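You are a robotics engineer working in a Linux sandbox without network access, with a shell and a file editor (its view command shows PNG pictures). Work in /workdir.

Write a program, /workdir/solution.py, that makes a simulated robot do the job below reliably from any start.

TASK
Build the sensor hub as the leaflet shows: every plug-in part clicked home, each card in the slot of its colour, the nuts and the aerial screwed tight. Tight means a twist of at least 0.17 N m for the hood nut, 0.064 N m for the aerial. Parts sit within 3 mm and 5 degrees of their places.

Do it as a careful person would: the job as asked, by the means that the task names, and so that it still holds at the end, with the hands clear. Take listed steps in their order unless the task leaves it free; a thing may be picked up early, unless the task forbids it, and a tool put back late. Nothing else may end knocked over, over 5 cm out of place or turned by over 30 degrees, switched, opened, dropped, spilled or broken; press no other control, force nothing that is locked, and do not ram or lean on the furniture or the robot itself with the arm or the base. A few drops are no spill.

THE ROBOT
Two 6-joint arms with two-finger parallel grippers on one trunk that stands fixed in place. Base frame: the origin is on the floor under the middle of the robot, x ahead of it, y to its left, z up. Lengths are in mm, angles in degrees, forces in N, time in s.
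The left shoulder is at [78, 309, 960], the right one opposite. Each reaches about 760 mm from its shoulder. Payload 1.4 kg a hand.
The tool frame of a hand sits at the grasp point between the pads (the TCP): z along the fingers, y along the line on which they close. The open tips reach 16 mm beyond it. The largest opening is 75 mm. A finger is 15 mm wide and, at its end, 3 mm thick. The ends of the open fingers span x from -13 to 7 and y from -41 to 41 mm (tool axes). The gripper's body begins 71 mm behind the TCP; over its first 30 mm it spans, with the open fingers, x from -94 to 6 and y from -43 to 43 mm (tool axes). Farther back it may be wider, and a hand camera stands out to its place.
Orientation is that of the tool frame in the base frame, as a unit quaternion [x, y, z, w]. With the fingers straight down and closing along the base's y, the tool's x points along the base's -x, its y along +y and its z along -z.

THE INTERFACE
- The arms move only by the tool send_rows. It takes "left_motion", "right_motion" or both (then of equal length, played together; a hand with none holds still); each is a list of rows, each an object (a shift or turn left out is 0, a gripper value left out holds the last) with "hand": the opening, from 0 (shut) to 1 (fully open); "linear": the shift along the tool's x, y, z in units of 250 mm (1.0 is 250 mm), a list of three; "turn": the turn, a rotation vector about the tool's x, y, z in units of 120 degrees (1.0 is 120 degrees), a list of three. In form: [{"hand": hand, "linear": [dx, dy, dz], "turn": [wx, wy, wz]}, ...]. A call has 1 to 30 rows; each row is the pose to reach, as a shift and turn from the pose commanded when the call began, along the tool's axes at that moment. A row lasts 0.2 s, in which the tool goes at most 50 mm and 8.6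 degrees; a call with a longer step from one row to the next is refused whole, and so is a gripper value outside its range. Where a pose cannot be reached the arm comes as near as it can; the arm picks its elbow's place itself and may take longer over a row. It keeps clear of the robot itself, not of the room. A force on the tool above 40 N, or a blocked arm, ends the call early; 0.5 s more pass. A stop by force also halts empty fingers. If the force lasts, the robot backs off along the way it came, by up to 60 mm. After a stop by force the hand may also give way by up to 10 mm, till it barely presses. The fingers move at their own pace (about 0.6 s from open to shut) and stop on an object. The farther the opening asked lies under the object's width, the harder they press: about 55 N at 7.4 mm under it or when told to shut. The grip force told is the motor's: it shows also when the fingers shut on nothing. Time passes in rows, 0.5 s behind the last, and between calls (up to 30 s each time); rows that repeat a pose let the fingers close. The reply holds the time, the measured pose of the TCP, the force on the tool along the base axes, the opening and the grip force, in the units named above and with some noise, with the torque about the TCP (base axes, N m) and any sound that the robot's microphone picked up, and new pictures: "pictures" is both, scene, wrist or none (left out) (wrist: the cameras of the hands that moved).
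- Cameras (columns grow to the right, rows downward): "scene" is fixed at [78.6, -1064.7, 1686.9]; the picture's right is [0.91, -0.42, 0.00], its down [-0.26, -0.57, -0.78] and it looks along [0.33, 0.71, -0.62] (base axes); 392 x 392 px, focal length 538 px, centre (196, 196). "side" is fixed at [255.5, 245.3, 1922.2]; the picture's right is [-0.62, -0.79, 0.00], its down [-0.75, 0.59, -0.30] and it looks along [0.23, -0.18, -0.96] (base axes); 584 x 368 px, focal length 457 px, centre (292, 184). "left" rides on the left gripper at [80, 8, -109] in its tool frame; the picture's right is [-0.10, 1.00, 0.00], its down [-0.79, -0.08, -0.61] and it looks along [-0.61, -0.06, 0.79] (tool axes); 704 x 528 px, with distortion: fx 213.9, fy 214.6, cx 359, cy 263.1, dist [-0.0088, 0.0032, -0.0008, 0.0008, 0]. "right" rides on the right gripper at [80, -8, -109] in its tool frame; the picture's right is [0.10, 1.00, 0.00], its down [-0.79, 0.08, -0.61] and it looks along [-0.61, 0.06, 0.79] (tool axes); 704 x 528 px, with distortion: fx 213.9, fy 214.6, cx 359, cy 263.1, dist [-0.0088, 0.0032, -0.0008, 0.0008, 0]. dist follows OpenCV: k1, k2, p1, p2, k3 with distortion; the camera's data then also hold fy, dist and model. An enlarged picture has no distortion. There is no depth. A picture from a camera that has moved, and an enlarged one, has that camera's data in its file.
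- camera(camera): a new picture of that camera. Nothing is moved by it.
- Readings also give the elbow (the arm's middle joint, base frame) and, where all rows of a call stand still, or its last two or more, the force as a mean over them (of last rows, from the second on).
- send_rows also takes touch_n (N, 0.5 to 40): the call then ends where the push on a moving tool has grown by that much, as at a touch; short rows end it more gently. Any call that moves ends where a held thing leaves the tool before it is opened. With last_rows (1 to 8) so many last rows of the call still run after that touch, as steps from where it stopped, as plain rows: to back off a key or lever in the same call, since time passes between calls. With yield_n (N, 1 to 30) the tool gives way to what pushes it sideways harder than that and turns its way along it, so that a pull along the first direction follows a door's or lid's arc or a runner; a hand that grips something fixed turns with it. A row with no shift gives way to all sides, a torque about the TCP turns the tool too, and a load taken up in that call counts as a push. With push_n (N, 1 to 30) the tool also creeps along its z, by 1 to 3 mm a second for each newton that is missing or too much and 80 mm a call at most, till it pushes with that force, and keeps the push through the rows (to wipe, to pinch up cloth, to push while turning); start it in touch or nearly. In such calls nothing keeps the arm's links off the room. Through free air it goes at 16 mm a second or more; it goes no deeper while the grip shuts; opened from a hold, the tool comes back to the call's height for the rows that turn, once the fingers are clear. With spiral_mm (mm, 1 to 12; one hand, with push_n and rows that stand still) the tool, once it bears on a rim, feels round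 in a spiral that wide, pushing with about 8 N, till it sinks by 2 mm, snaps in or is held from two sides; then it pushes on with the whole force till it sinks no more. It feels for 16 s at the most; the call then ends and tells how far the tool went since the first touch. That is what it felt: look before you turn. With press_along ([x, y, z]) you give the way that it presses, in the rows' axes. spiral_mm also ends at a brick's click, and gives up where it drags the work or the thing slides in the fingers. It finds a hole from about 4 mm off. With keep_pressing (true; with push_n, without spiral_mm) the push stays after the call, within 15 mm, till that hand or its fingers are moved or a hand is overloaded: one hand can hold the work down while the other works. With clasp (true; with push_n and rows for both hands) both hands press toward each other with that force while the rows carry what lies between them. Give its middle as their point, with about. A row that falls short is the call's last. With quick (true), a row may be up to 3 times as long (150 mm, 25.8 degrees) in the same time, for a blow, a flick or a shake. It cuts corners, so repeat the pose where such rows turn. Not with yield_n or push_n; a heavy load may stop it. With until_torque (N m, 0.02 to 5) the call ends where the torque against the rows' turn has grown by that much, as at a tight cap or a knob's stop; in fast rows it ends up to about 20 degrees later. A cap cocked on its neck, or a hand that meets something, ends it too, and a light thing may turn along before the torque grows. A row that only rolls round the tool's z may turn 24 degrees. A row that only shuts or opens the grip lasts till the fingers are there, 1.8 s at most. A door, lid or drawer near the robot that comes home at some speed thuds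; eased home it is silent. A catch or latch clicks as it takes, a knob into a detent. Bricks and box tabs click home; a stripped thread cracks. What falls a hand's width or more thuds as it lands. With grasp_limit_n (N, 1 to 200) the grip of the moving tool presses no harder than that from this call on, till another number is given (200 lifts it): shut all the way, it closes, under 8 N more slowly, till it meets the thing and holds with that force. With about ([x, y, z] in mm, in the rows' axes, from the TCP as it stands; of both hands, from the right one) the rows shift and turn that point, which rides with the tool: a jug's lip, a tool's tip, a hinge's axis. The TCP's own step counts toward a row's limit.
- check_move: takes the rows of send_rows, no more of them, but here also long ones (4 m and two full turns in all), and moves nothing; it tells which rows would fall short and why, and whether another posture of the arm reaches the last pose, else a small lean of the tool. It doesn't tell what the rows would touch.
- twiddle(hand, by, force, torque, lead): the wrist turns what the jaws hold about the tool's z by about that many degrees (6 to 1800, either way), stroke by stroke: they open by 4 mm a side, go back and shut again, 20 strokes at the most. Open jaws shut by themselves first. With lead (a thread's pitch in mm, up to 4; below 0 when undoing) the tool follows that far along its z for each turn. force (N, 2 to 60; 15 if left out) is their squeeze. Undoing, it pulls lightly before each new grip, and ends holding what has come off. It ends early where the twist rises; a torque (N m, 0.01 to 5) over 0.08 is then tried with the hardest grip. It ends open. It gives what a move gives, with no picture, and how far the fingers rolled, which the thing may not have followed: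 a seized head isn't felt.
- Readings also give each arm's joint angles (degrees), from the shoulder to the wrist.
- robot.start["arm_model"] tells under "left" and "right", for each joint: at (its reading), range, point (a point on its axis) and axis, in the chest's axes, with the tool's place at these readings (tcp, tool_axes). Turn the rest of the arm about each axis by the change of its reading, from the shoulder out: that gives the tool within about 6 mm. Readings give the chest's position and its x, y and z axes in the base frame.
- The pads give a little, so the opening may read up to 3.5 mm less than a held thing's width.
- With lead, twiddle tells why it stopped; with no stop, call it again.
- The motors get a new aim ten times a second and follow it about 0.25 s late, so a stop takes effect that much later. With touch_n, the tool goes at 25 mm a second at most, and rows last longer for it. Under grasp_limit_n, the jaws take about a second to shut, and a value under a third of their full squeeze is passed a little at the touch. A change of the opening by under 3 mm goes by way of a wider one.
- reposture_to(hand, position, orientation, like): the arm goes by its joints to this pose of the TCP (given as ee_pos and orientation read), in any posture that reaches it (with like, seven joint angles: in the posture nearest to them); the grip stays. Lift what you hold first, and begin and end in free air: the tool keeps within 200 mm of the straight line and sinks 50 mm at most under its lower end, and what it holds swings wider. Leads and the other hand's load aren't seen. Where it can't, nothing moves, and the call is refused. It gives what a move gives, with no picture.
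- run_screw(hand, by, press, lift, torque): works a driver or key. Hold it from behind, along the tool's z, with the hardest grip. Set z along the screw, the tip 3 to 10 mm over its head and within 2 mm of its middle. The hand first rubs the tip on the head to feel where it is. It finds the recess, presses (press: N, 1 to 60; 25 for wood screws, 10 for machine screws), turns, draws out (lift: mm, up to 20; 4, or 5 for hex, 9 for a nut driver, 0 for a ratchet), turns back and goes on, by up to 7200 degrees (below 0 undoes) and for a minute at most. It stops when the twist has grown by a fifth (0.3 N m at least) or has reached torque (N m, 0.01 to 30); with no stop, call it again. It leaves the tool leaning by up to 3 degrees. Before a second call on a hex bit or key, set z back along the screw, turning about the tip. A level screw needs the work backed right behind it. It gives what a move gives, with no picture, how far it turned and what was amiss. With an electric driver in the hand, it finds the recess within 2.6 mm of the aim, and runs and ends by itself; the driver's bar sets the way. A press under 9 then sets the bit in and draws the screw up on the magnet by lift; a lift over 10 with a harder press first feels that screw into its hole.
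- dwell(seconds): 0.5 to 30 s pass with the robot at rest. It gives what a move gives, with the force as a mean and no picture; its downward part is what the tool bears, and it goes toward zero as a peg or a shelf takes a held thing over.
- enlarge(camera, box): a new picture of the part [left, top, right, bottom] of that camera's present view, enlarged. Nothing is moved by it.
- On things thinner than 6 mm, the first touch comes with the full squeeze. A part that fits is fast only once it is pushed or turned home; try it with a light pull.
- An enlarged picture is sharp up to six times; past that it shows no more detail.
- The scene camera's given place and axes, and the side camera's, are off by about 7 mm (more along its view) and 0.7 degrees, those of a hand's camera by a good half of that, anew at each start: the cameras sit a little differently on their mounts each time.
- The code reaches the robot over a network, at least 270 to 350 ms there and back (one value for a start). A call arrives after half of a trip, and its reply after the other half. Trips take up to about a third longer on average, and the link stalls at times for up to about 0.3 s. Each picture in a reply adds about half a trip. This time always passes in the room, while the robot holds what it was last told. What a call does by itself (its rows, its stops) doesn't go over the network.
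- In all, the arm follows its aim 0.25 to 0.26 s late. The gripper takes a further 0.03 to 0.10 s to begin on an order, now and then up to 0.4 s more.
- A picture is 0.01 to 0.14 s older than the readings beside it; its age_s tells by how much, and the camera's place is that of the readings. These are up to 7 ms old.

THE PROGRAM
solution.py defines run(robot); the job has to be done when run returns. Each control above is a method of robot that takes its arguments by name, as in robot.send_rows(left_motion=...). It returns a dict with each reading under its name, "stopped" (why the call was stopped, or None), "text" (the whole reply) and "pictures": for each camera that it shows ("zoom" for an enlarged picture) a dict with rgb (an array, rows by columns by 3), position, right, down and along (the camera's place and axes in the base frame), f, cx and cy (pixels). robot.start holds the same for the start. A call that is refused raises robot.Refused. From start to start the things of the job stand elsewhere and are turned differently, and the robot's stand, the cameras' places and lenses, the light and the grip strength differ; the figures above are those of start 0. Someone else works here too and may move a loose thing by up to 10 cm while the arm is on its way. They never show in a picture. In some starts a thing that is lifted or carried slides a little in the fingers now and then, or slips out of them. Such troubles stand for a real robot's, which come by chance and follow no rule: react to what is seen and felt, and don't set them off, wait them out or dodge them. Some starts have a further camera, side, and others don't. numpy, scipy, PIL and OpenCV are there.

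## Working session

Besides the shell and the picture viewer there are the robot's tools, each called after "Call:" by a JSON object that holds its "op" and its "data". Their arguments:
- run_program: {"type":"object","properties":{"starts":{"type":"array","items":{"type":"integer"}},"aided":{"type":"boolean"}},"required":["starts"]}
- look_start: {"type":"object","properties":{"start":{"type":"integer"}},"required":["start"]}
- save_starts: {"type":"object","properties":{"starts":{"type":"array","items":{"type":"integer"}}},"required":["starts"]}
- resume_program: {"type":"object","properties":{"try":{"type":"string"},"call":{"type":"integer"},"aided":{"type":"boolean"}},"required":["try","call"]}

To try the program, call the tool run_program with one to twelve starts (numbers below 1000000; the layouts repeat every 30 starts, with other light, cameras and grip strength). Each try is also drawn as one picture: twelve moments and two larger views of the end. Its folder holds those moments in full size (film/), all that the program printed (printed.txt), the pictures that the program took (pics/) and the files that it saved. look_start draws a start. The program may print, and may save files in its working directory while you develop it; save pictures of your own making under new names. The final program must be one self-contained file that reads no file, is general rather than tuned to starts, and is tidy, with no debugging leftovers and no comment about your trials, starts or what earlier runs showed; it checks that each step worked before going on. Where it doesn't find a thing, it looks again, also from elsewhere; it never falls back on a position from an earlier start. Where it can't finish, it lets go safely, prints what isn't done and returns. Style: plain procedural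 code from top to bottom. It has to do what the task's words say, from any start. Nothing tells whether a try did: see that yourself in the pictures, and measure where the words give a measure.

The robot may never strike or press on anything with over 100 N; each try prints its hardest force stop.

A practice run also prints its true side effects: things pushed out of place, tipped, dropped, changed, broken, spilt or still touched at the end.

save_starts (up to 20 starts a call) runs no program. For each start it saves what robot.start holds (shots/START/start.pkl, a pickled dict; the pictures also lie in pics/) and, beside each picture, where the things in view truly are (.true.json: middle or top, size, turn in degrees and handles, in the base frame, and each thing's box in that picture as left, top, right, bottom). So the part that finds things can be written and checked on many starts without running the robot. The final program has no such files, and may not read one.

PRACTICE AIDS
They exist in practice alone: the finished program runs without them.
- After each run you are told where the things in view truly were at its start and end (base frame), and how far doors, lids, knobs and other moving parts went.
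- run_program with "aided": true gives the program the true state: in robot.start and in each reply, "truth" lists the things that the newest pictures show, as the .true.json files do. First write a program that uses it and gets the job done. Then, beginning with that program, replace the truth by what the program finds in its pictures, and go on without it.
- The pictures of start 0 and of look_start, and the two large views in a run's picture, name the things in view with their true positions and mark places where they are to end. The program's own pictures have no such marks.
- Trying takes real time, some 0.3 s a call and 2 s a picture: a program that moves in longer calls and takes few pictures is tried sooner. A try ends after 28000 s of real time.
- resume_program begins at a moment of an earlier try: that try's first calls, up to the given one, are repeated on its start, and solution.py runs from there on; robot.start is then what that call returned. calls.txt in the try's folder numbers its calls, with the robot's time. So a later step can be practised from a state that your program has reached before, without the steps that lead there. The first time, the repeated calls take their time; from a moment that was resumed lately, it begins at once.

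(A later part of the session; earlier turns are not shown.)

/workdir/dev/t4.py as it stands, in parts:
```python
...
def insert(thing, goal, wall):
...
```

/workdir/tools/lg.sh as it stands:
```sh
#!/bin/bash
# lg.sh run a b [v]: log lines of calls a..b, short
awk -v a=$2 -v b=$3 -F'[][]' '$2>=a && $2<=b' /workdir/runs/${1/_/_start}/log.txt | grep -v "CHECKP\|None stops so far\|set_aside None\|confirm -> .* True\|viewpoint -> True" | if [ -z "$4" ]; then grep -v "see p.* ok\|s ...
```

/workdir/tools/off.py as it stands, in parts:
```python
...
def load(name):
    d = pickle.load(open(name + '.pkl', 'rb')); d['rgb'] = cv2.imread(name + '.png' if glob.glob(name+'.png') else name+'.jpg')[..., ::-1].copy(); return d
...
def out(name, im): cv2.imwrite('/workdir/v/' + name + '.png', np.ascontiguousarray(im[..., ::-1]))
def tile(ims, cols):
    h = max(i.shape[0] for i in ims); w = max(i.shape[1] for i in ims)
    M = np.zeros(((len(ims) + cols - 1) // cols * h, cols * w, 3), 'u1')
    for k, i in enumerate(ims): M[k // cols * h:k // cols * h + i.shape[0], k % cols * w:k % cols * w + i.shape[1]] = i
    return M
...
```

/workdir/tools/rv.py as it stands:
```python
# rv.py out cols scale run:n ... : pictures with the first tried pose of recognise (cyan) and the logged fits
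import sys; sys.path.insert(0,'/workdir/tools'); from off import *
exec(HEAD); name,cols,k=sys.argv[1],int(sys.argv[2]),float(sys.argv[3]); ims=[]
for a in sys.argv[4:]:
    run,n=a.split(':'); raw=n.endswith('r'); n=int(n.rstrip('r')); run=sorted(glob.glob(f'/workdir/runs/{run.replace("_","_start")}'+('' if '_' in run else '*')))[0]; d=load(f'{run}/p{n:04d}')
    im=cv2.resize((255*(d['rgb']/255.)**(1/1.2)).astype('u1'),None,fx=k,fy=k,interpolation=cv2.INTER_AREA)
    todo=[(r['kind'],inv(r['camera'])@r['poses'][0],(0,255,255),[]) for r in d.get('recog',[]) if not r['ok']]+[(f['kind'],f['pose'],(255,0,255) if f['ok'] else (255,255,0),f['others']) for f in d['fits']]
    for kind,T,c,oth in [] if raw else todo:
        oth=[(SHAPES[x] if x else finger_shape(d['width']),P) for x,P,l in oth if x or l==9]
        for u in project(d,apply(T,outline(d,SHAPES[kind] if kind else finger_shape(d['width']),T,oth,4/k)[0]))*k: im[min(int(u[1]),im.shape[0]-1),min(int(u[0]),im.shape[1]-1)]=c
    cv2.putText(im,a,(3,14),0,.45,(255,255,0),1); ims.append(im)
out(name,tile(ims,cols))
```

View /workdir/v/a.png

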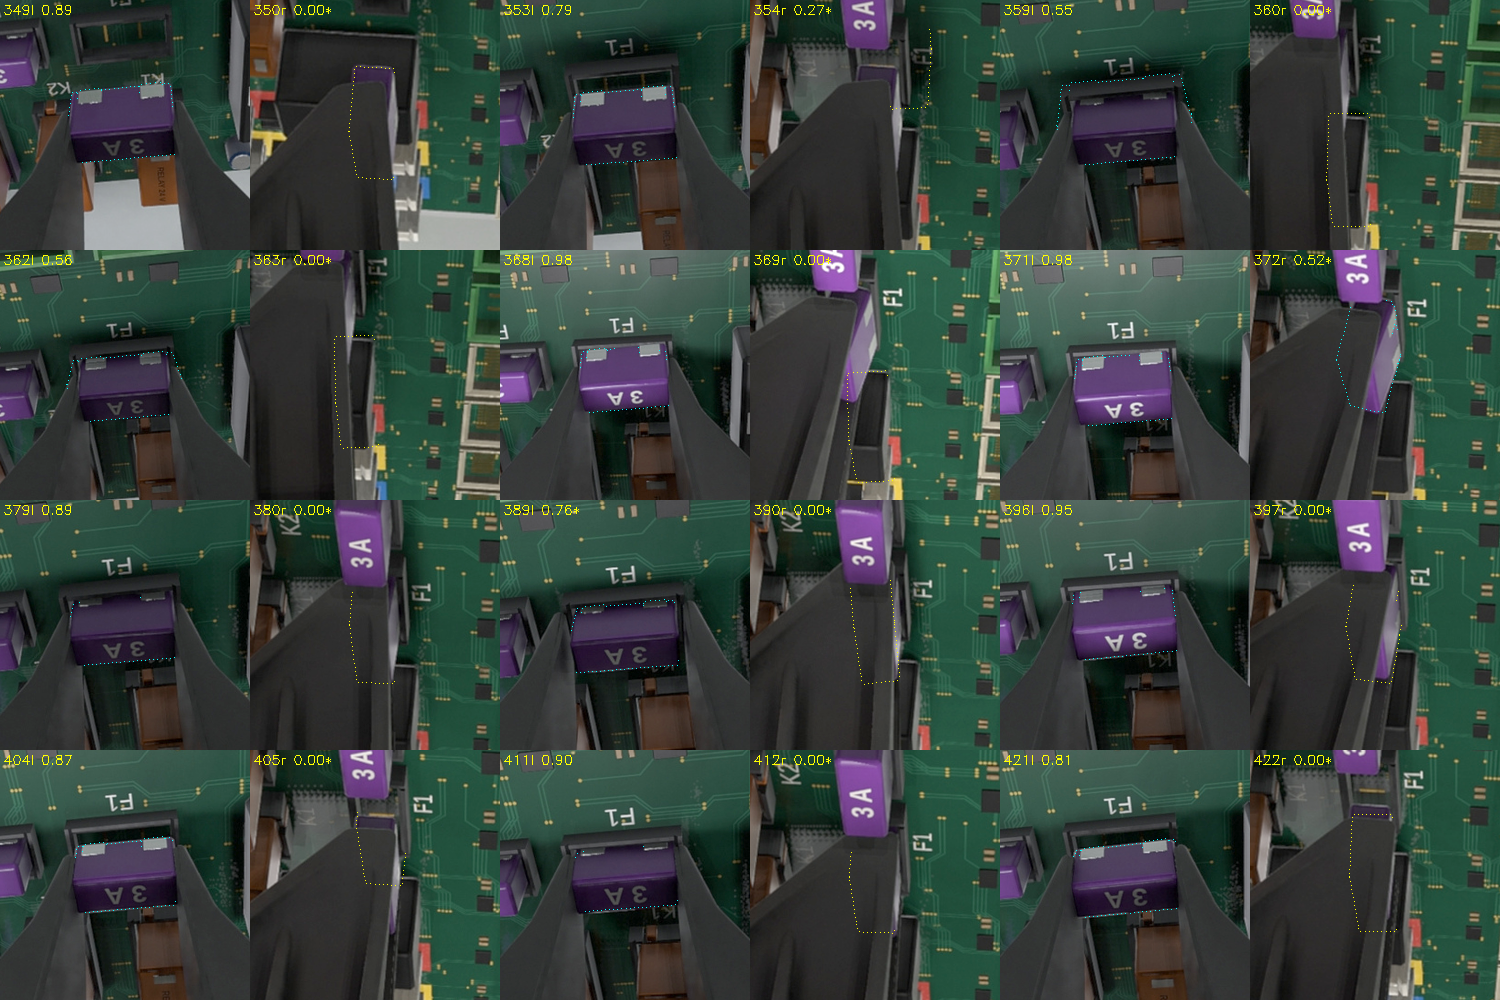

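```bash
cd /workdir; export OMP_NUM_THREADS=1; W=170 tools/lg.sh 024_62 382 520 v | grep -E "pick|confirm|recog|hood|settle|bear|stopped|lower_in" | grep -v "see p.* \(board\|chassis\) ok" | cut -c1-160 | head -75; python3 tools/rv.py a 3 0.7 $(ls runs/024_start62/p0{38[3-6],39[4-7],40[89]}.pkl 2>/dev/null | sed 's/.*p0\(...\).pkl/024_62:\1/' | head -6)
```

```text
[382] t850 do_job ===== hood [0 24]
[382] t850 pick right hood fit w56 open72 tilt56 at [727.8 -292.7 739.7] y-45.1 l0.1 q[-7 72 38 22 50 -34]
[385] t860 lose hood [728 -293 780]
[385] t860 confirm -> hood False
[386] recog p386 hood 0 no 0.1s
[386] t860 pick -> False width 71.7
[388] recog p388 hood 0 no 0.1s
[392] see p392 r hood ok sh 0.74 chi 2 srch 6 d [-0.2 -1.8 1.1 -0.3 -0.4 -0 ] sd [0.4 1.2 0.8 0.2 0.2 0.2] 0.1s
[392] recog p392 hood 2 YES [733 -292 780] -45 0 0.5s
[392] t872 pick right hood fit w56 open72 tilt56 at [733 -292.3 740.1] y-44.9 l0.2 q[-7 76 31 26 50 -35]
[395] > send_rows stopped in row 6 (right hand): the force on the tool passed its limit at 40 N (the readings are from after the stop)
[396] t881 lose hood [733 -292 780]
[396] t881 confirm -> hood False
[397] recog p397 hood 0 no 0.0s
[397] t881 pick -> False width 71.5
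[400] recog p400 hood 0 no 0.1s
[402] recog p402 hood 0 no 0.1s
[406] see p406 l hood ok sh 0.82 chi 1 srch 6 d [4.1 -0.2 -2 -0.1 0.3 0 ] sd [3 0.6 1.6 0.4 0.2 0.2] 0.1s
[406] recog p406 hood 2 YES [730 -292 780] -45 0 0.5s
[406] t901 pick right hood fit w56 open72 tilt56 at [730.3 -292.1 740 ] y-44.9 l0.1 q[-7 75 34 25 50 -35]
[409] t913 lose hood [730 -292 780]
[409] t913 confirm -> hood False
[410] recog p410 hood 0 no 0.0s
[410] t913 pick -> False width 71.4
[414] recog p414 hood 2 no [770 -286 740] 0.3s
[416] see p416 r hood ok sh 0.74 chi 5 srch 6 d [-1 -4.4 2.9 -0 -0.4 -0 ] sd [0.4 1.2 0.8 0.2 0.2 0.2] 0.1s
[416] recog p416 hood 2 YES [738 -295 780] -45 0 0.4s
[416] t926 pick right hood fit w56 open72 tilt61 at [737.8 -294.8 740.2] y-44.9 l0.2 q[-8 73 41 15 46 -32]
[418] see p418 r hood ok sh 0.93 chi 3 srch 6 d [2.2 -0.1 -0.1 -0 -0.2 -0.1] sd [0.3 0.9 0.3 0.2 0.1 0.2] 0.1s
[420] t935 settle -> [1 -3.2 0.9] F[-4 0 0]
[421] see p421 r hood ok sh 0.55 chi 27 srch 13 d [-3.4 0.6 0.9 0.3 0 0.1] sd [0.4 0.6 0.3 0.2 0.1 0.2] 0.2s
[423] t939 settle -> [1.3 -2.2 0.8] F[-2 0 -0]
[425] t943 pick -> True width 55.6
[425] t943 line_up right hood goal [440.4 -12.8 756.2] y-92.5 l0.2
[428] see p428 r hood NO sh 0.33 chi -1 srch 21 d [1 -1.7 -0 0.2 -0.9 -0.6] sd [0.4 0.6 0.3 0.2 0.2 0.2] 0.2s
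[428] see p428 r hood NO sh 0.33 chi -1 srch 31 d [0.9 -1.7 -0 0.2 -0.9 -0.6] sd [0.4 0.6 0.3 0.2 0.2 0.2] 0.2s
[429] see p429 l hood NO sh 0.83 chi 32 srch 31 d [10 10.5 -5.8 1.9 -1.9 -1.1] sd [1.4 1.6 1.3 0.2 0.3 0.3] 0.3s
[429] see p429 l hood ok sh 0.83 chi 29 srch 38 d [10.1 10.6 -5.9 1.9 -1.9 -1.1] sd [1.4 1.6 1.3 0.2 0.3 0.3] 0.3s
[431] t960 settle -> [1.9 -0 0.8] F[0 1 -3]
[432] see p432 r hood NO sh 0.60 chi 43 srch 20 d [4.9 5.5 3.5 2.5 -1 -1.4] sd [0.7 0.7 0.4 0.4 0.3 0.2] 0.2s
[432] see p432 r hood ok sh 0.57 chi 22 srch 30 d [3.4 6 3.6 3.3 -1.4 -2.1] sd [0.7 0.7 0.4 0.4 0.3 0.3] 0.2s
[433] see p433 l hood NO sh 0.76 chi 405 srch 13 d [1.7 -2.7 -7 -3.3 0.6 2.2] sd [1.4 1.5 1.2 0.2 0.3 0.3] 0.3s
[433] see p433 l hood NO sh 0.81 chi 44 srch 26 d [-0 -3.4 -7.2 -3.9 1.8 3.5] sd [1.5 1.5 1.1 0.2 0.2 0.2] 0.3s
[435] t968 settle -> [1.6 1.2 1.6] F[0 1 -2]
[436] see p436 r hood NO sh 0.43 chi -1 srch 25 d [-1.6 2.7 -0.8 1.8 0.9 1 ] sd [0.6 0.7 0.5 0.5 0.2 0.2] 0.2s
[436] see p436 r hood NO sh 0.44 chi -1 srch 33 d [-1.2 3.4 -1.1 2 0.6 0.3] sd [0.6 0.7 0.6 0.6 0.3 0.3] 0.2s
[437] see p437 l hood ok sh 0.81 chi 12 srch 33 d [0.7 -5.1 -6.7 -4.1 1.1 1.9] sd [1.5 1.5 1.2 0.2 0.2 0.3] 0.3s
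[442] t979 settle -> [0.5 4.3 0.4] F[1 1 -3]
[443] t982 bear -> [2.9 -1.1 0.8] F[3 0 -1]
[443] t982 lower_in -> [2.1 1.9 -1.1 0.5 -0.1 -0.5]
[444] see p444 r hood NO sh 0.34 chi -1 srch 20 d [-3.7 -0.4 4.5 0.5 0.7 -1.3] sd [0.5 0.7 0.3 0.3 0.2 0.2] 0.3s
[444] see p444 r hood NO sh 0.39 chi -1 srch 30 d [-4.5 -3.3 -8.6 2.1 0.7 1.3] sd [0.6 2.9 0.3 1.9 0.4 0.6] 0.2s
[445] see p445 l hood ok sh 0.76 chi 5 srch 29 d [-3.1 -6 5 -0.9 0.4 0.3] sd [1.4 1.6 1.5 0.2 0.2 0.3] 0.3s
[445] t982 has_entered -> hood False [2.4 -0.2 2.8 -0.2 0.2 -0.3]
[447] see p447 r hood NO sh 0.40 chi -1 srch 17 d [-4.9 -2.1 6.7 0.2 1.1 0.9] sd [0.7 0.6 0.3 0.3 0.2 0.2] 0.2s
[447] see p447 r hood NO sh 0.36 chi -1 srch 28 d [-1.4 -1.3 5.9 -0.3 1.1 2.3] sd [0.9 0.6 0.3 0.5 0.2 0.3] 0.3s
[448] see p448 l hood ok sh 0.84 chi 5 srch 27 d [-0.7 3.1 -4.4 0.7 0.5 0.8] sd [1.4 1.5 1.4 0.2 0.2 0.2] 0.3s
[453] t998 settle -> [1.2 4.7 0.3] F[1 -0 -2]
[454] t1001 bear -> [4.6 9.6 1.4] F[-3 0 6]
[454] t1001 lower_in -> [-0.6 4.6 9.6 1.4 -0 -0.3]
[455] see p455 r hood NO sh 0.42 chi -1 srch 21 d [10.2 5.5 2.3 1.8 -0.2 0.8] sd [0.8 0.7 0.4 0.4 0.2 0.3] 0.2s
[455] see p455 r hood NO sh 0.49 chi -1 srch 30 d [3.2 7.2 3.5 4.8 -0.7 -1.5] sd [0.5 0.6 0.4 0.3 0.2 0.2] 0.2s
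[456] see p456 l hood ok sh 0.86 chi 0 srch 29 d [-0.3 -0.1 -1 -0.4 0.4 0.3] sd [1.4 1.5 1.4 0.2 0.2 0.2] 0.2s
[456] t1001 has_entered -> hood False [-0.4 5.8 9.9 1.1 0.3 -0.1]
[458] see p458 r hood NO sh 0.50 chi -1 srch 18 d [-0.3 6.3 2.9 3.2 0.6 0.6] sd [0.6 0.7 0.4 0.3 0.3 0.3] 0.2s
[458] see p458 r hood ok sh 0.54 chi 24 srch 28 d [4.1 6.6 3.2 3.9 -1.1 -1.4] sd [0.5 0.7 0.4 0.4 0.2 0.2] 0.2s
[459] see p459 l hood NO sh 0.50 chi -1 srch 12 d [-3.5 -8.9 -1.2 -2.1 -0.7 0.3] sd [1.3 1.5 1.6 0.3 0.3 0.3] 0.2s
[459] see p459 l hood ok sh 0.82 chi 19 srch 25 d [-3.6 -8.1 -5.9 -3.9 0.5 0.9] sd [1.4 1.5 1.4 0.2 0.3 0.3] 0.3s
[462] t1014 settle -> [2.9 3.3 0.6] F[1 1 -3]
[463] t1017 bear -> [3 4.5 1.1] F[-1 -1 4]
[463] t1017 lower_in -> [1.5 2.6 4.6 1 -0.4 -0.2]
[464] see p464 r hood NO sh 0.41 chi -1 srch 20 d [-5.8 -5.2 7.3 1.7 -0.6 0.3] sd [0.4 0.6 0.4 0.4 0.2 0.2] 0.2s
[464] see p464 r hood NO sh 0.41 chi -1 srch 30 d [-5.6 -5.2 7.3 1.7 -0.6 0.4] sd [0.4 0.6 0.4 0.3 0.2 0.2] 0.2s
[465] see p465 l hood ok sh 0.89 chi 3 srch 29 d [-1.8 -0.6 5.6 -0 0.6 0.2] sd [1.4 1.4 1.4 0.2 0.2 0.2] 0.3s
[465] t1017 has_entered -> hood False [0.9 3 9 1 0.2 0 ]Traceback (most recent call last):
  File "/workdir/tools/rv.py", line 7, in <module>
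    todo=[(r['kind'],inv(r['camera'])@r['poses'][0],(0,255,255),[]) for r in d.get('recog',[]) if not r['ok']]+[(f['kind'],f['pose'],(255,0,255) if f['ok'] else (255,255,0),f['others']) for f in d['fits']]
                                      ~~~~~~~~~~^^^
IndexError: list index out of range
```

View /workdir/v/a.png

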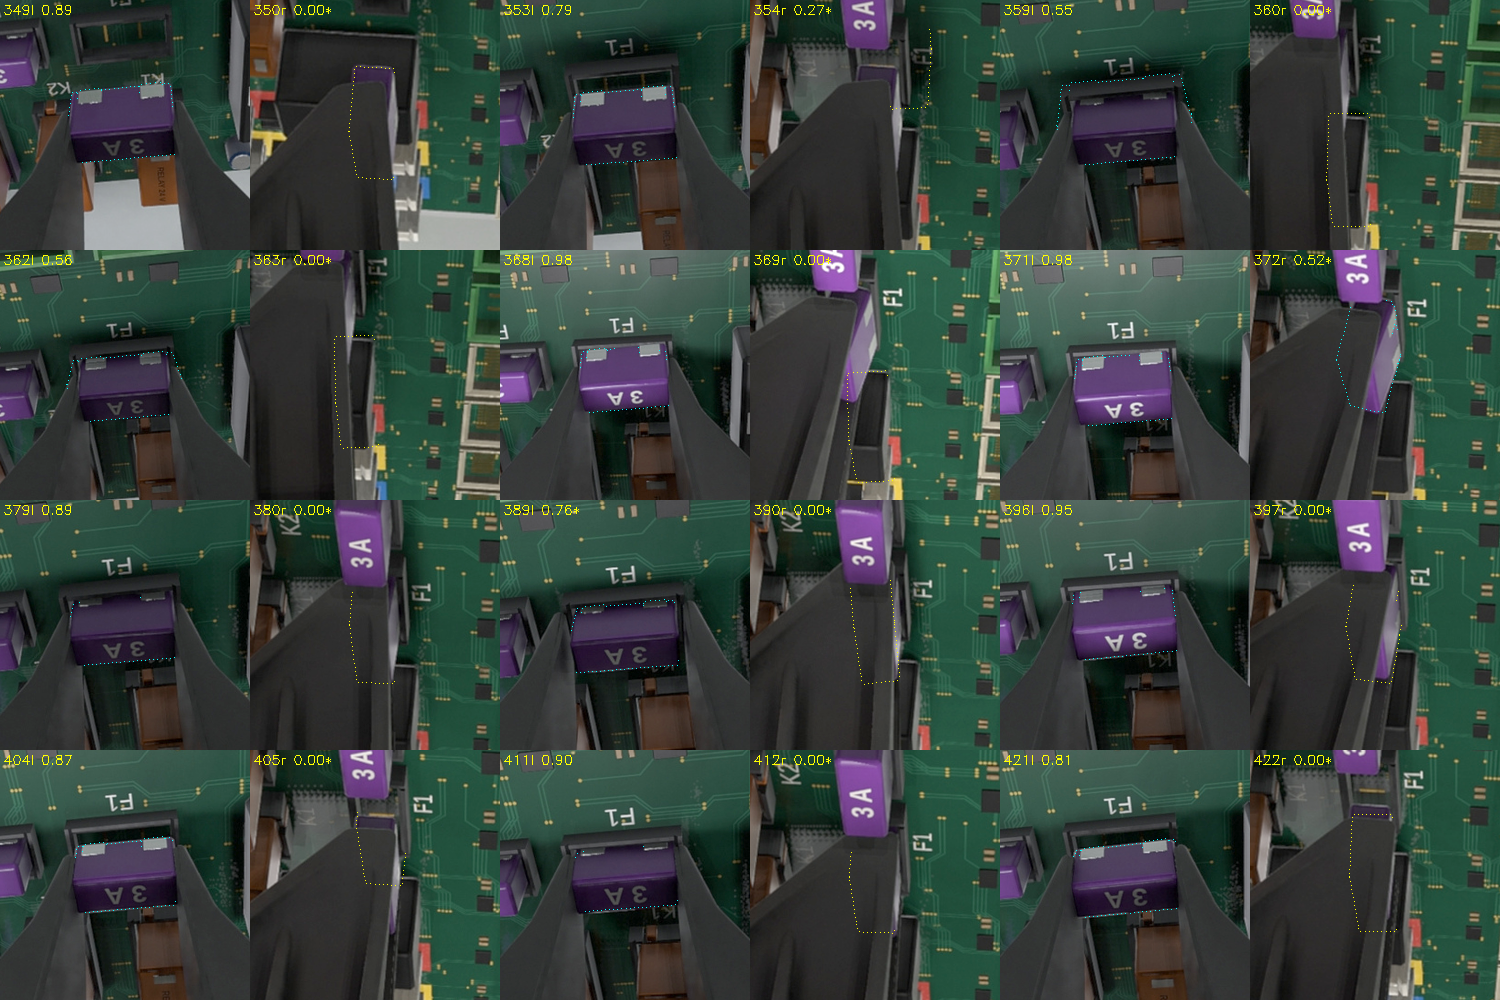

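```bash
cd /workdir; export OMP_NUM_THREADS=1; echo "import os
if os.path.exists('/workdir/v/a.png'): os.remove('/workdir/v/a.png')" >> tools/off.py; sed -i "s/if not r\['ok'\]\]/if not r['ok'] and len(r['poses'])]/" tools/rv.py; python3 tools/rv.py a 3 0.7 024_62:{385,396,418,428,429,432,433,444,445}; cat src/i_find.py | sed -n '150,337p'
```

```text
    doubt = np.sqrt(np.diag(rates @ WORLD['spread'] @ rates.T))
    slack = np.hypot(looseness(kind), vec(0, 0, 3 + doubt[:3].max(), *[1.5 + doubt[3:].max()] * 2, 0))
    for pose in poses:
        axes, guess = np.kron(np.eye(2), pose[:3, :3]), inv(camera) @ pose
        search = (20 if kind in BIG else 8) * picture['f'] / guess[2, 3]
        seen, share, _, _ = fit(picture, SHAPES[kind], guess, axes.T @ np.diag(slack ** 2) @ axes, others, search)
        fits.append((support(picture, SHAPES[kind], seen, others) * (share > 0.6), seen, pose))
    return max(fits, key=first)


def recognise(picture, thing, poses):
    """Adopts the best of the fits from these poses, if it is a good one. A plug or nut is tried standing first."""
    kind = thing['kind']
    standing = [pose for pose in poses if lean_of(pose) < 1 or kind in CARDS]
    score, seen, rest = best_match(picture, thing, standing)
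    if score < 12 and len(standing) < len(poses) and 'bench' in WORLD:
        lying = best_match(picture, thing, [pose for pose in poses if lean_of(pose) >= 1])
        score, seen, rest = lying if lying[0] > 1.5 * max(score, 10) else (score, seen, rest)
    if score < 8:
        return False
    if thing['found']:
        return register(picture, thing, 0.6, 40, seen)
    pose = camera_pose(picture['hand'], picture['q']) @ seen
    middle = apply(pose, MIDDLES[kind])
    if kind not in CARDS + ('board',):
        pose = upright(*middle, yaw_of(pose @ inv(rest))) @ shift(*-apply(rest, MIDDLES[kind])) @ rest
    level = middle[2] + TABLE + RAISED.get(kind, 0) - apply(pose, CORNERS[kind])[:, 2].min()
    pose = shift(*on_level(picture, pixels_of(picture, middle), level) - middle) @ pose
    if any(norm(apply(pose, MIDDLES[kind]) - place_of(other)) < 20 for other in things_of(kind) if other['found']):
        return False
    set_pose(thing, pose, looseness(kind) * (3, 3, 1, 1, 1, 1))
    thing['found'] = register(picture, thing, 0.6, 30, seen)
    return thing['found']


def corners_of(thing):
    return apply(pose_of(thing), CORNERS[thing['kind']])


def big_poses(picture, colours, kind):
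    if kind == 'chassis':
        return standoff_poses(picture, colours)
    hulls = sorted(blobs(colours, MAIN[kind]), key=cv2.contourArea)[-2:]
    return slot_poses(picture, colours) * (kind == 'board') + [pose for hull in hulls for pose in silhouette_poses(picture, kind, hull)[:4]]


def shows_bare(picture, colours, thing):
    """Whether a picture shows nothing but bare table where a thing should be."""
    pixels = pixels_of(picture, place_of(thing) + 7 * np.array(list(itertools.product((-1, 0, 1), repeat=3))))
    _, saturation, brightness = sample(colours, pixels[None])[0].T
    return (in_frame(picture, pixels) & (saturation < 0.08) & (np.abs(brightness - 1) < 0.25)).all()


def discover(hand):
    """Looks over what the hand's camera sees, and takes a closer look at whatever may be a missing thing."""
    picture = enlarged(hand, WIDE)
    colours = hues(picture)
    for thing in sorted(things_of(*BIG), key=lambda thing: not thing['found']):
        if not thing['found'] or (in_frame(picture, pixels_of(picture, corners_of(thing))).mean() > 0.7
                                  and not register(picture, thing, 0.65, 30) and not thing['hand']):
            recognise(picture, thing, big_poses(picture, colours, thing['kind']))
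    if the('chassis')['found']:
        WORLD.setdefault('back', place_of(the('chassis'))[0] + 240)
    for thing in known():
        if thing['kind'] not in BIG and not thing['home'] and not thing['hand'] and shows_bare(picture, colours, thing):
            lose(thing)
    for kind in [kind for kind in MAIN if kind not in BIG]:
        for hull in blobs(colours, MAIN[kind]):
            missing = [thing for thing in things_of(kind) if not thing['found']]
            place = on_level(picture, centroid(hull), TABLE + (6 if kind in CARDS + ('flex',) else MIDDLES[kind][2]))
            if (missing and place[0] < WORLD.get('back', 750) and in_frame(picture, hull).all() and stands_free(colours, hull)
                    and all(norm((place_of(other) - place)[:2]) > 14 for other in known() if other['kind'] not in BIG)
                    and np.isinf(cast(picture, scenery(picture), centroid(hull)[None])[0][0])
                    and (poses := silhouette_poses(picture, kind, hull))
                    and not recognise(snap(hand, apply(poses[0], CORNERS[kind]), 15), missing[0], poses)):
                WORLD['suspects'].append((kind, place))
    return picture


def confirm(hand, thing):
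    """Takes a close look at a loose thing, to see that it is still there and which way round. Else it counts as lost."""
    picture, pose, middle = snap(hand, corners_of(thing), 18), pose_of(thing), shift(*MIDDLES[thing['kind']])
    score, seen, _ = best_match(picture, thing, [pose])
    if thing['kind'] not in SYMMETRY:
        rival, turned, other = best_match(picture, thing, [pose @ middle @ turn(0, 0, 180) @ inv(middle)])
        if rival > max(1.05 * score + 2, 8):
            set_pose(thing, other, looseness(thing['kind']))
            score, seen = rival, turned
    if score > 5 and not register(picture, thing, 0.55, 25, seen):
        loosen(thing, looseness(thing['kind']))
        score *= register(picture, thing, 0.55, 40, seen)
    if score <= 5:
        lose(thing)
    return thing['found']


def lose(thing):
    WORLD['suspects'].append((thing['kind'], place_of(thing)))
    if thing['hand']:
        ARMS[thing['hand']]['held'] = None
    thing.update(found=False, hand=None, home=False)


def survey(done, views=SURVEY):
    """Looks over the bench from one place after another, until done() holds. Gives the pictures."""
    pictures = []
    for hand, side in SIDE.items():
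        for number, (x, y, z, yaw, tilt) in enumerate(views):
            if ARMS[hand]['held'] is None and not done():
                travel(hand, shift(x, side * y, z) @ pointing(side * yaw, tilt), 25 if number == 2 else 75)
                if number in (1, 2):
                    find_fingers(hand)
                pictures.append(discover(hand))
    return pictures


def look_round(kinds, done):
    """Looks from two sides at the places where things of these kinds were last seen or may have been glimpsed."""
    suspects, visited = [place for kind, place in WORLD['suspects'][::-1] if kind in kinds], []
    WORLD['suspects'] = [suspect for suspect in WORLD['suspects'] if suspect[0] not in kinds]
    for place in suspects:
        if len(visited) < 4 and all(norm((place - other)[:2]) > 60 for other in visited):
            visited.append(place)
            hand = 'left' if place[1] > 0 else 'right'
            outward = np.degrees(np.arctan2(*(place - shoulder(hand)[:3, 3])[1::-1]))
            for aside in (-35, 35):
                pose = None if done() or ARMS[hand]['held'] else viewpoint(hand, vec(*place[:2], TABLE), 290, 25, outward + aside)
                if pose is not None:
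                    travel(hand, pose, 75)
                    discover(hand)


def search(kind):
    """Looks for a loose thing of a kind, from more and more places. Tells whether one is known then."""
    def done():
        return any(thing['found'] and not thing['home'] for thing in things_of(kind))
    for views in ([], SURVEY, SECOND_SURVEY):
        survey(done, views)
        look_round([kind], done)
    return done()


# ---------------------------------------------------------------- room on the bench

def cells_of(points):
    cells = np.rint((points[..., :2] - GRID[0, 0, :2]) / 4).astype(int)
    return np.clip(cells[..., 0], 0, GRID.shape[0] - 1), np.clip(cells[..., 1], 0, GRID.shape[1] - 1)


def footprints(outlines):
    """The cells of the grid that lie under any of some sets of points."""
    mask = np.zeros(GRID.shape[:2], np.uint8)
    for points in outlines:
        cv2.fillConvexPoly(mask, cv2.convexHull(np.stack(cells_of(points)[::-1], 1).astype(np.int32)), 1)
    return mask > 0


def distance_from(mask):
    return 4 * cv2.distanceTransform((~mask).astype(np.uint8), cv2.DIST_L2, 5)


def map_table(pictures):
    """Finds the cells of the grid where the bench would be bare, were all parts taken away."""
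    bare, busy = np.zeros((2,) + GRID.shape[:2])
    for picture in pictures:
        colours, pixels = hues(picture), pixels_of(picture, GRID)
        light = cv2.GaussianBlur(np.log(colours[..., 2] + 0.05), (0, 0), 0.8)
        edges = cv2.morphologyEx(light, cv2.MORPH_GRADIENT, np.ones((3, 3), np.uint8))
        odd = cv2.dilate(((edges > 0.09) | (colours[..., 1] > 0.15) | (colours[..., 2] < 0.5)).astype(np.uint8), np.ones((3, 3), np.uint8))
        hidden = np.zeros(odd.shape, np.uint8)
        for shape, pose in scenery(picture):
            for body in shape:
                corners = apply(pose, body['points'])
                if corners[:, 2].min() > 5:
                    cv2.fillConvexPoly(hidden, cv2.convexHull(project(picture, corners).astype(np.int32)), 1)
        seen = in_frame(picture, pixels) & (sample(cv2.dilate(hidden, np.ones((19, 19), np.uint8)), pixels) == 0)
        bare += seen & (sample(odd, pixels) == 0)
        busy += seen & (sample(odd, pixels) > 0)
    parts = distance_from(footprints(corners_of(thing) for thing in known() if thing['kind'] not in RAISED))
    hub = distance_from(footprints(corners_of(thing) for thing in known() if thing['kind'] in ('chassis', 'hood')))
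    free = (bare > 1.5 * busy) | ((parts < 35) & (busy == 0)) | (hub < 10)
    _, labels, sizes, _ = cv2.connectedComponentsWithStats((~free).astype(np.uint8))
    free |= (sizes[labels, cv2.CC_STAT_AREA] < 70) & (parts < 45)
    for thing in known():
        if thing['kind'] in RAISED:
            free &= distance_from(footprints([corners_of(thing)])) > (12 if thing['kind'] == 'board' else 28)
    labels = cv2.connectedComponents((distance_from(~free) > 6).astype(np.uint8), connectivity=4)[1]
    WORLD['bench'] = distance_from(labels == np.bincount(labels[(hub < 100) & (labels > 0)]).argmax()) < 6
```

View /workdir/v/a.png

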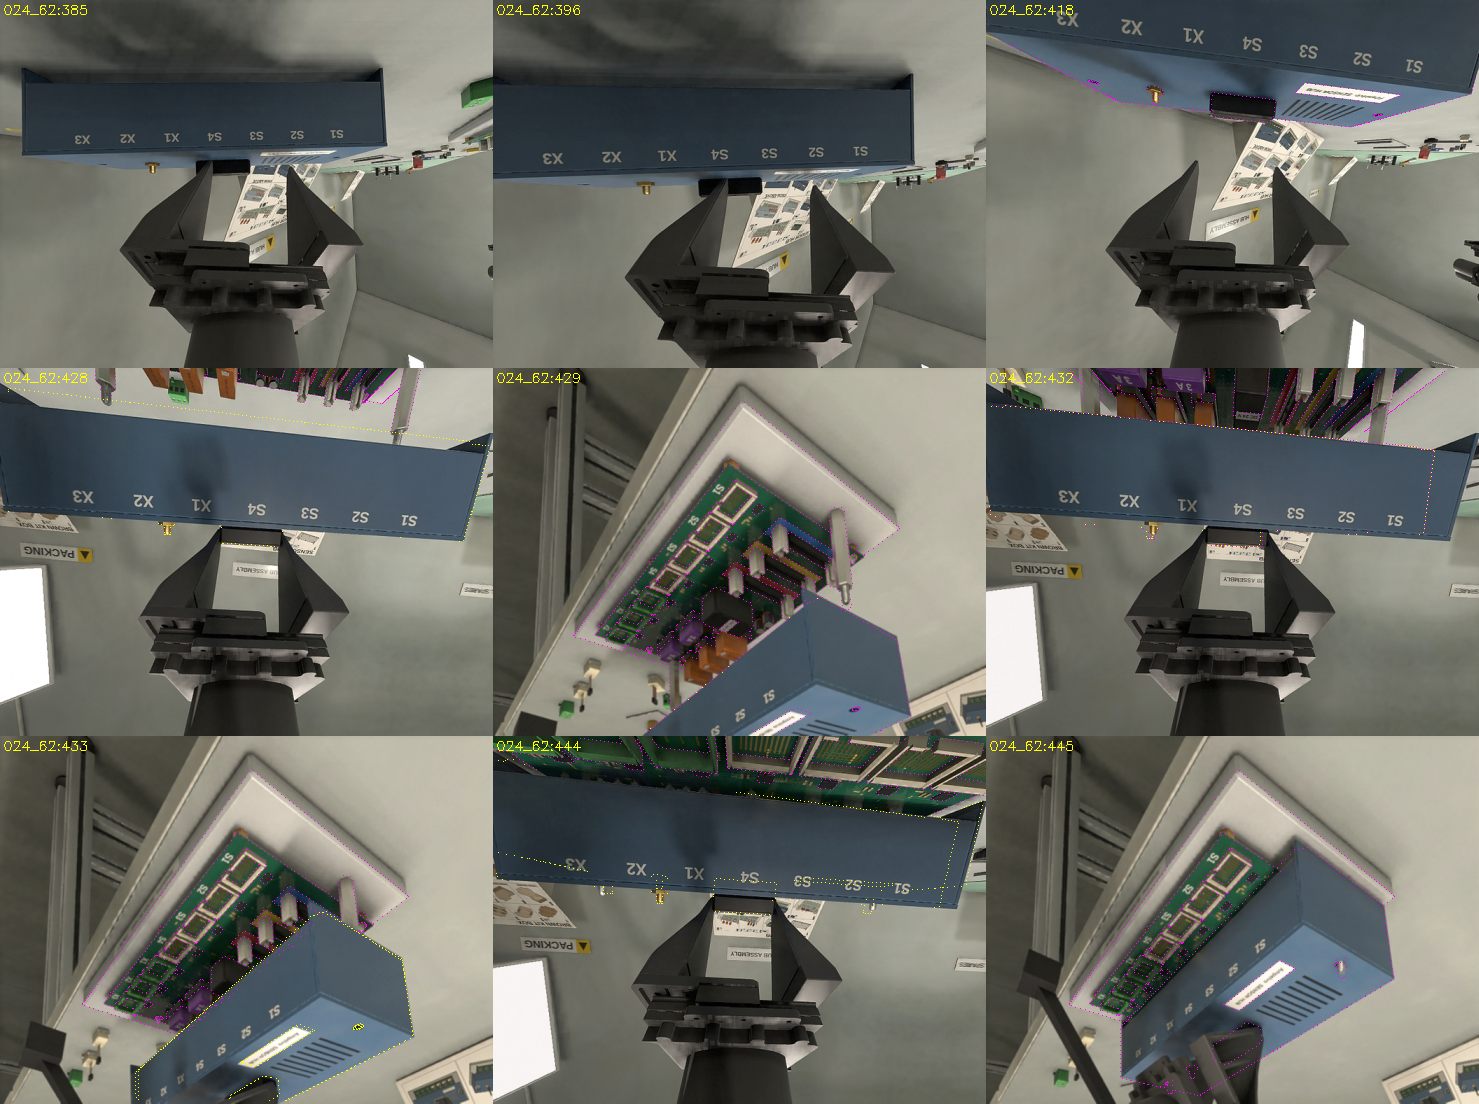

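```bash
cd /workdir; export OMP_NUM_THREADS=1; cat > ana/hood1.py <<'E'
import sys; sys.path.insert(0,'/workdir/tools'); from off import *
exec(HEAD)
ims=[]
for run,n in (('024_start62',445),('024_start62',385),('024_start62',429),('024_start62',428)):
    d=load(f'/workdir/runs/{run}/p{n:04d}')
    im=(255*(d['rgb']/255.)**(1/1.8)).astype('u1'); ims.append(np.rot90(im,2).copy())
out('a',tile(ims,2))
E
python3 ana/hood1.py
```

```text
(no output)
```

View /workdir/v/a.png

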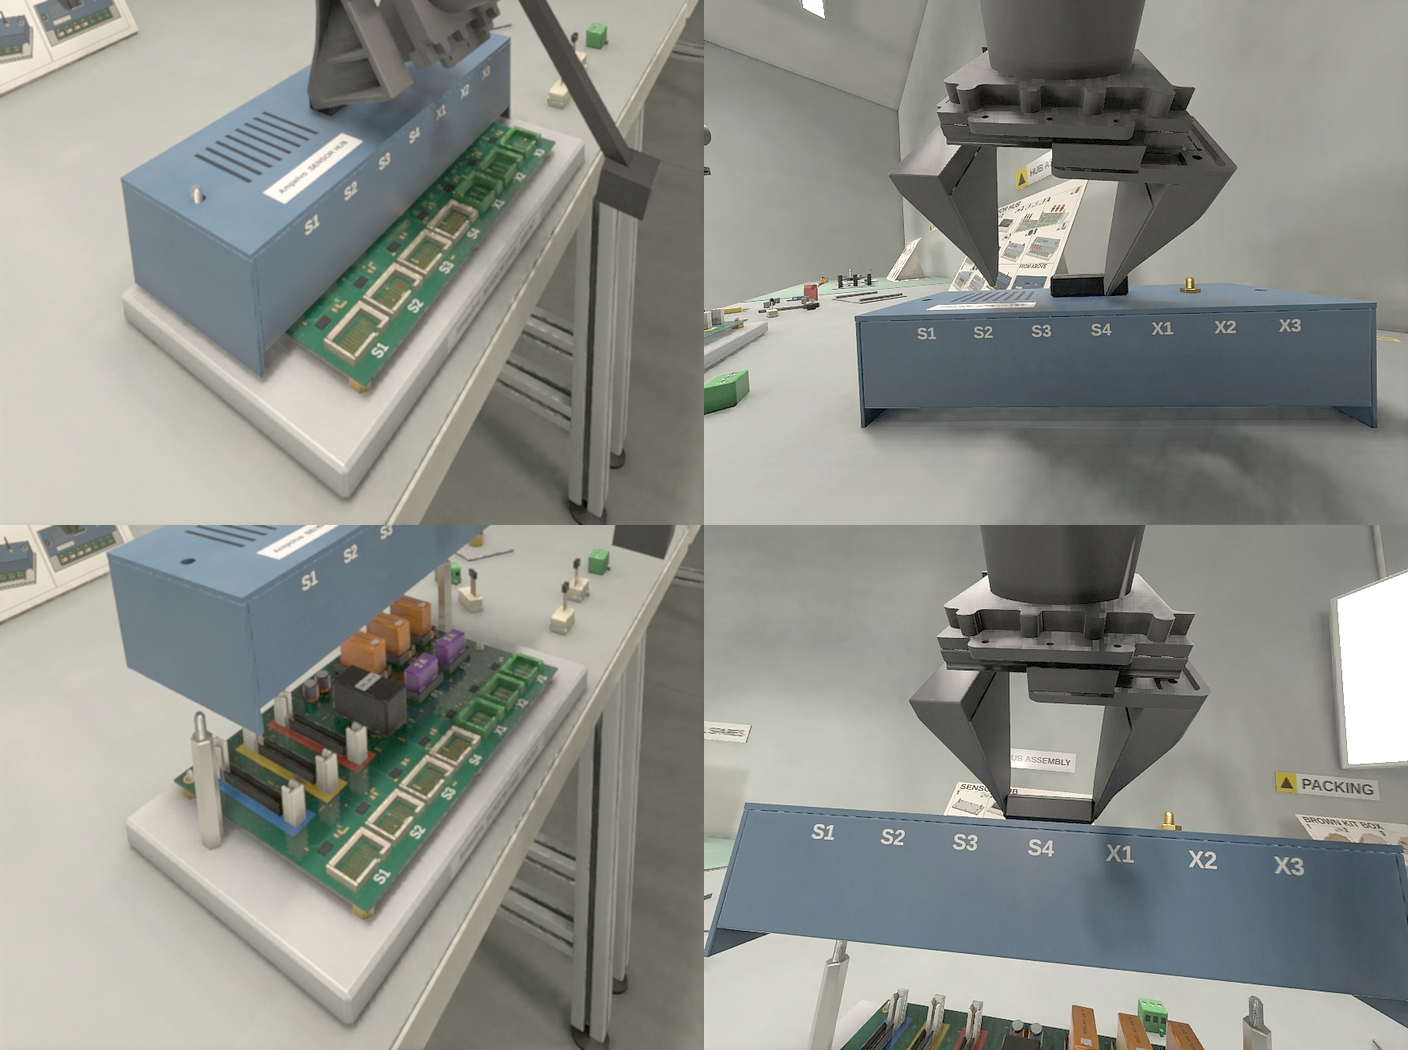

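```bash
cd /workdir; cat ana/cal2.py; python3 - <<'E'
import json,glob
f=sorted(glob.glob('/workdir/shots/*/pics/*scene*.true.json'))[0]
d=json.load(open(f)); d=d if isinstance(d,list) else d.get('things',d)
seen=set()
for t in d:
    n=t['name'].rstrip('0123456789_ ')
    if n not in seen: seen.add(n); print({k:v for k,v in t.items() if k in('name','size','handles')})
E
```

```text
import sys; sys.path.insert(0,'/workdir/tools'); from off import *
exec(HEAD); G=globals(); kind=sys.argv[1]
M={'flex':(lambda P:[box(span(0,P['L']),span(0,P['W']),(0,12),'cream',P['r']),box(span(P['kx'],P['kw']),(-P['ky'],-6),(P['k0'],P['k1']),'cream'),
   *[box((s*P['cx'],s*(P['L']/2+.1))[::s],span(0,P['W']+.2),(-.01,P['cz']),'table',.4) for s in(-1,1)],
   box(span(P['x'],P['rw']),(-.2,.2),(12,P['z0']),'brown'),box(span(P['x'],P['bw']),span(0,P['bt']),(P['z0'],P['z1']),'black',.5)],
   dict(L=24,W=12,r=1,kx=5,kw=2.7,ky=8,k0=1,k1=4,cx=10.3,cz=5,x=-5.5,rw=9.8,z0=31.4,z1=38,bw=9.7,bt=3.9),['W','kx','kw','ky','k0','k1','cx','cz','x','rw','z0','z1','bw','bt']),
 'fuse':(lambda P:[box(span(0,P['L']),span(0,P['W']),(0,P['H']),'purple',P['r'])]+[box(span(x*P['x'],P['w']),span(0,P['W']+.2),(0,P['h']),'white') for x in(-1,1)],dict(L=26,W=10,H=18,r=1,x=8,w=6.1,h=3.7),['W','H','r','x','w','h']),
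 'relay':(lambda P:[box(span(0,P['L']),span(0,P['W']),(P['b'],P['H']),'orange',P['r']),box(span(0,P['l']),span(0,P['w']),(0,P['b']),'black'),box(span(3.8,3.3),(-16,-14),(1,4.4),'orange'),box(span(0,6.8),span(P['y'],3.4),(P['H'],P['H']+.1),'white')],dict(L=15,W=28,b=4.2,H=27,r=1,l=14.7,w=27.5,y=-10.8),['L','b','H','r','l','w','y']),
 'terminal':(lambda P:[box(span(0,P['L']),span(0,P['W']),(0,P['H']),'green',P['r']),box(span(5,3),(-9,-7),(1,5),'green')]+[box(span(x*P['p'],4),(-7.1,-7),(P['a'],P['b']),'black') for x in(-1,0,1)]+[rod(x*P['p'],P['y'],(P['H'],P['H']+.2),P['d'],'white') for x in(-1,0,1)],dict(L=22,W=14,H=18,r=1,p=7.1,a=8.5,b=13.5,y=1,d=4.5),['W','H','r','p','a','b','y','d'])}
make,P,free=M[kind]; V=[v for v in logged(G,'023',kind,.65) if v[0]['f']/v[1][2,3]>5]; print(len(V)); V=V[::max(1,len(V)//50)]
calibrate(G,make,P,V,free,4,(3,3,3,2,2,2))
{'name': 'hub chassis', 'size': [290.0, 150.0, 93.0]}
{'name': 'main board', 'size': [230.0, 130.0, 26.0]}
{'name': 'hub hood', 'size': [276.0, 94.0, 81.0]}
{'name': 'blue sensor card', 'size': [12.0, 56.0, 44.0]}
{'name': 'yellow sensor card', 'size': [12.0, 56.0, 44.0]}
{'name': 'red sensor card', 'size': [12.0, 56.0, 44.0]}
{'name': 'relay', 'size': [15.0, 30.0, 27.0]}
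{'name': 'fuse carrier', 'size': [26.0, 10.0, 18.0]}
{'name': 'flex connector', 'size': [24.0, 14.0, 38.0]}
{'name': 'terminal plug', 'size': [22.0, 16.0, 18.0]}
```

```bash
cd /workdir; export OMP_NUM_THREADS=1; sed -n '31,80p' tools/off.py | cut -c1-220; python3 - <<'E'
import sys; sys.path.insert(0,'/workdir/tools'); from off import *
d=load('/workdir/runs/024_start62/p0385'); print(d['f'],d['cx'],d['cy'])
im=np.rot90((255*(d['rgb']/255.)**(1/1.8)).astype('u1'),2)
ims=[cv2.resize(im[270:440,a:a+110],None,fx=4,fy=4,interpolation=cv2.INTER_CUBIC) for a in (140,335,590)]
out('a',tile(ims,3))
E
```

```text
    for k, i in enumerate(ims): M[k // cols * h:k // cols * h + i.shape[0], k % cols * w:k % cols * w + i.shape[1]] = i
    return M
def src(*names):
    return '\n'.join(open('/workdir/' + n).read() for n in names)
def overlay(G, d, shape, pose, others=(), gain=1.4, k=1):
    im = (255 * (d['rgb'] / 255.) ** (1 / gain)).astype('u1')
    im = cv2.resize(im, None, fx=k, fy=k, interpolation=cv2.INTER_CUBIC) if k != 1 else im.copy()
    p, n, c = G['outline'](d, shape, pose, others, 4)
    for u in G['project'](d, G['apply'](pose, p)) * k:
        cv2.circle(im, (int(u[0]), int(u[1])), 0 if k == 1 else 1, (255, 0, 255), -1)
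    return im
def campose(d):
    T = np.eye(4); M = np.stack([d['right'], d['down'], d['along']], 1); T[:3, :3] = Rot.from_matrix(M).as_matrix(); T[:3, 3] = d['position']; return T
def calibrate(G, make, P, views, free, rounds=3, slack=(20, 20, 20, 5, 5, 5), others=None, hold=None):
    """views: list of [pic, pose]; refines P[free]"""
    for it in range(rounds):
        m = make(P); data = []
        for i, v in enumerate(views):
            v[1], sh, _, _ = G['fit'](v[0], m, v[1], np.diag(np.square(hold or slack)), v[2] if len(v) > 2 else (), 12 if it == 0 else 6)
            data.append(G['fit'].last)
            if it == rounds - 1: print('share %.2f' % sh, end=' ')
        def pts(m, idt):
            ident, off = idt
            return np.array([m[int(i)]['points'][int(a)] * (1 - u) + m[int(i)]['points'][int(b)] * u for i, a, b, u in ident]) + off
        def res(m, poses): return [((G['project'](v[0], G['apply'](T, pts(m, dd[4]))) - dd[2]) * dd[1]).sum(1) for v, T, dd in zip(views, poses, data)]
        poses = [v[1] for v in views]; r0 = np.concatenate(res(m, poses)); w = np.concatenate([dd[3] for dd in data])
        J = [(np.concatenate(res(make({**P, k: P[k] + .01}), poses)) - r0) / .01 for k in free]
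        base = [pts(m, dd[4]) for dd in data]; ofs = np.cumsum([0] + [len(b) for b in base])
        for i, (v, dd) in enumerate(zip(views, data)):
            for e in np.eye(6):
                col = np.zeros(len(r0)); col[ofs[i]:ofs[i + 1]] = (((G['project'](v[0], G['apply'](v[1] @ G['from_twist'](.01 * e), base[i])) - dd[2]) * dd[1]).sum(1) - r0[ofs[i]:ofs[i + 1]]) / .01; J.append(col)
        J = np.array(J).T; pri = np.r_[np.ones(len(free)) * .5, np.tile(1 / np.square(hold or slack), len(views))]
        H = (J.T * w) @ J + np.diag(pri); x = -np.linalg.solve(H, (J.T * w) @ r0)
        for k, dx in zip(free, x): P[k] += dx
        for i, v in enumerate(views): v[1] = v[1] @ G['from_twist'](x[len(free) + 6 * i:][:6])
    sd = np.sqrt(np.diag(np.linalg.inv(H)))
    print(); print(', '.join(f'{k}={P[k]:.2f}' + ('?' if s > .25 else '') for k, s in zip(free, sd)))

def logged(G, run, kind, least=.6):
    """views [picture, pose, others] of the logged fits of a kind"""
    V = []
    for folder in sorted(glob.glob(f'/workdir/runs/{run}*')):
      for n in sorted(glob.glob(folder + '/p[0-9]*.pkl')):
        for f in pickle.load(open(n, 'rb'))['fits']:
            if f['kind'] == kind and f['share'] > least:
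                d = load(n[:-4]); d['name'] = n[14:-4]
                V.append([d, f['pose'], [(G['SHAPES'][a] if a else G['finger_shape'](d['width']), T) for a, T, l in f['others'] if a or l == 9]])
    return V
HEAD = src('src/a_geo.py', 'src/b_arm.py', 'src/c_models.py', 'src/d_vision.py')
import os
212.0 359.8 260.6
```

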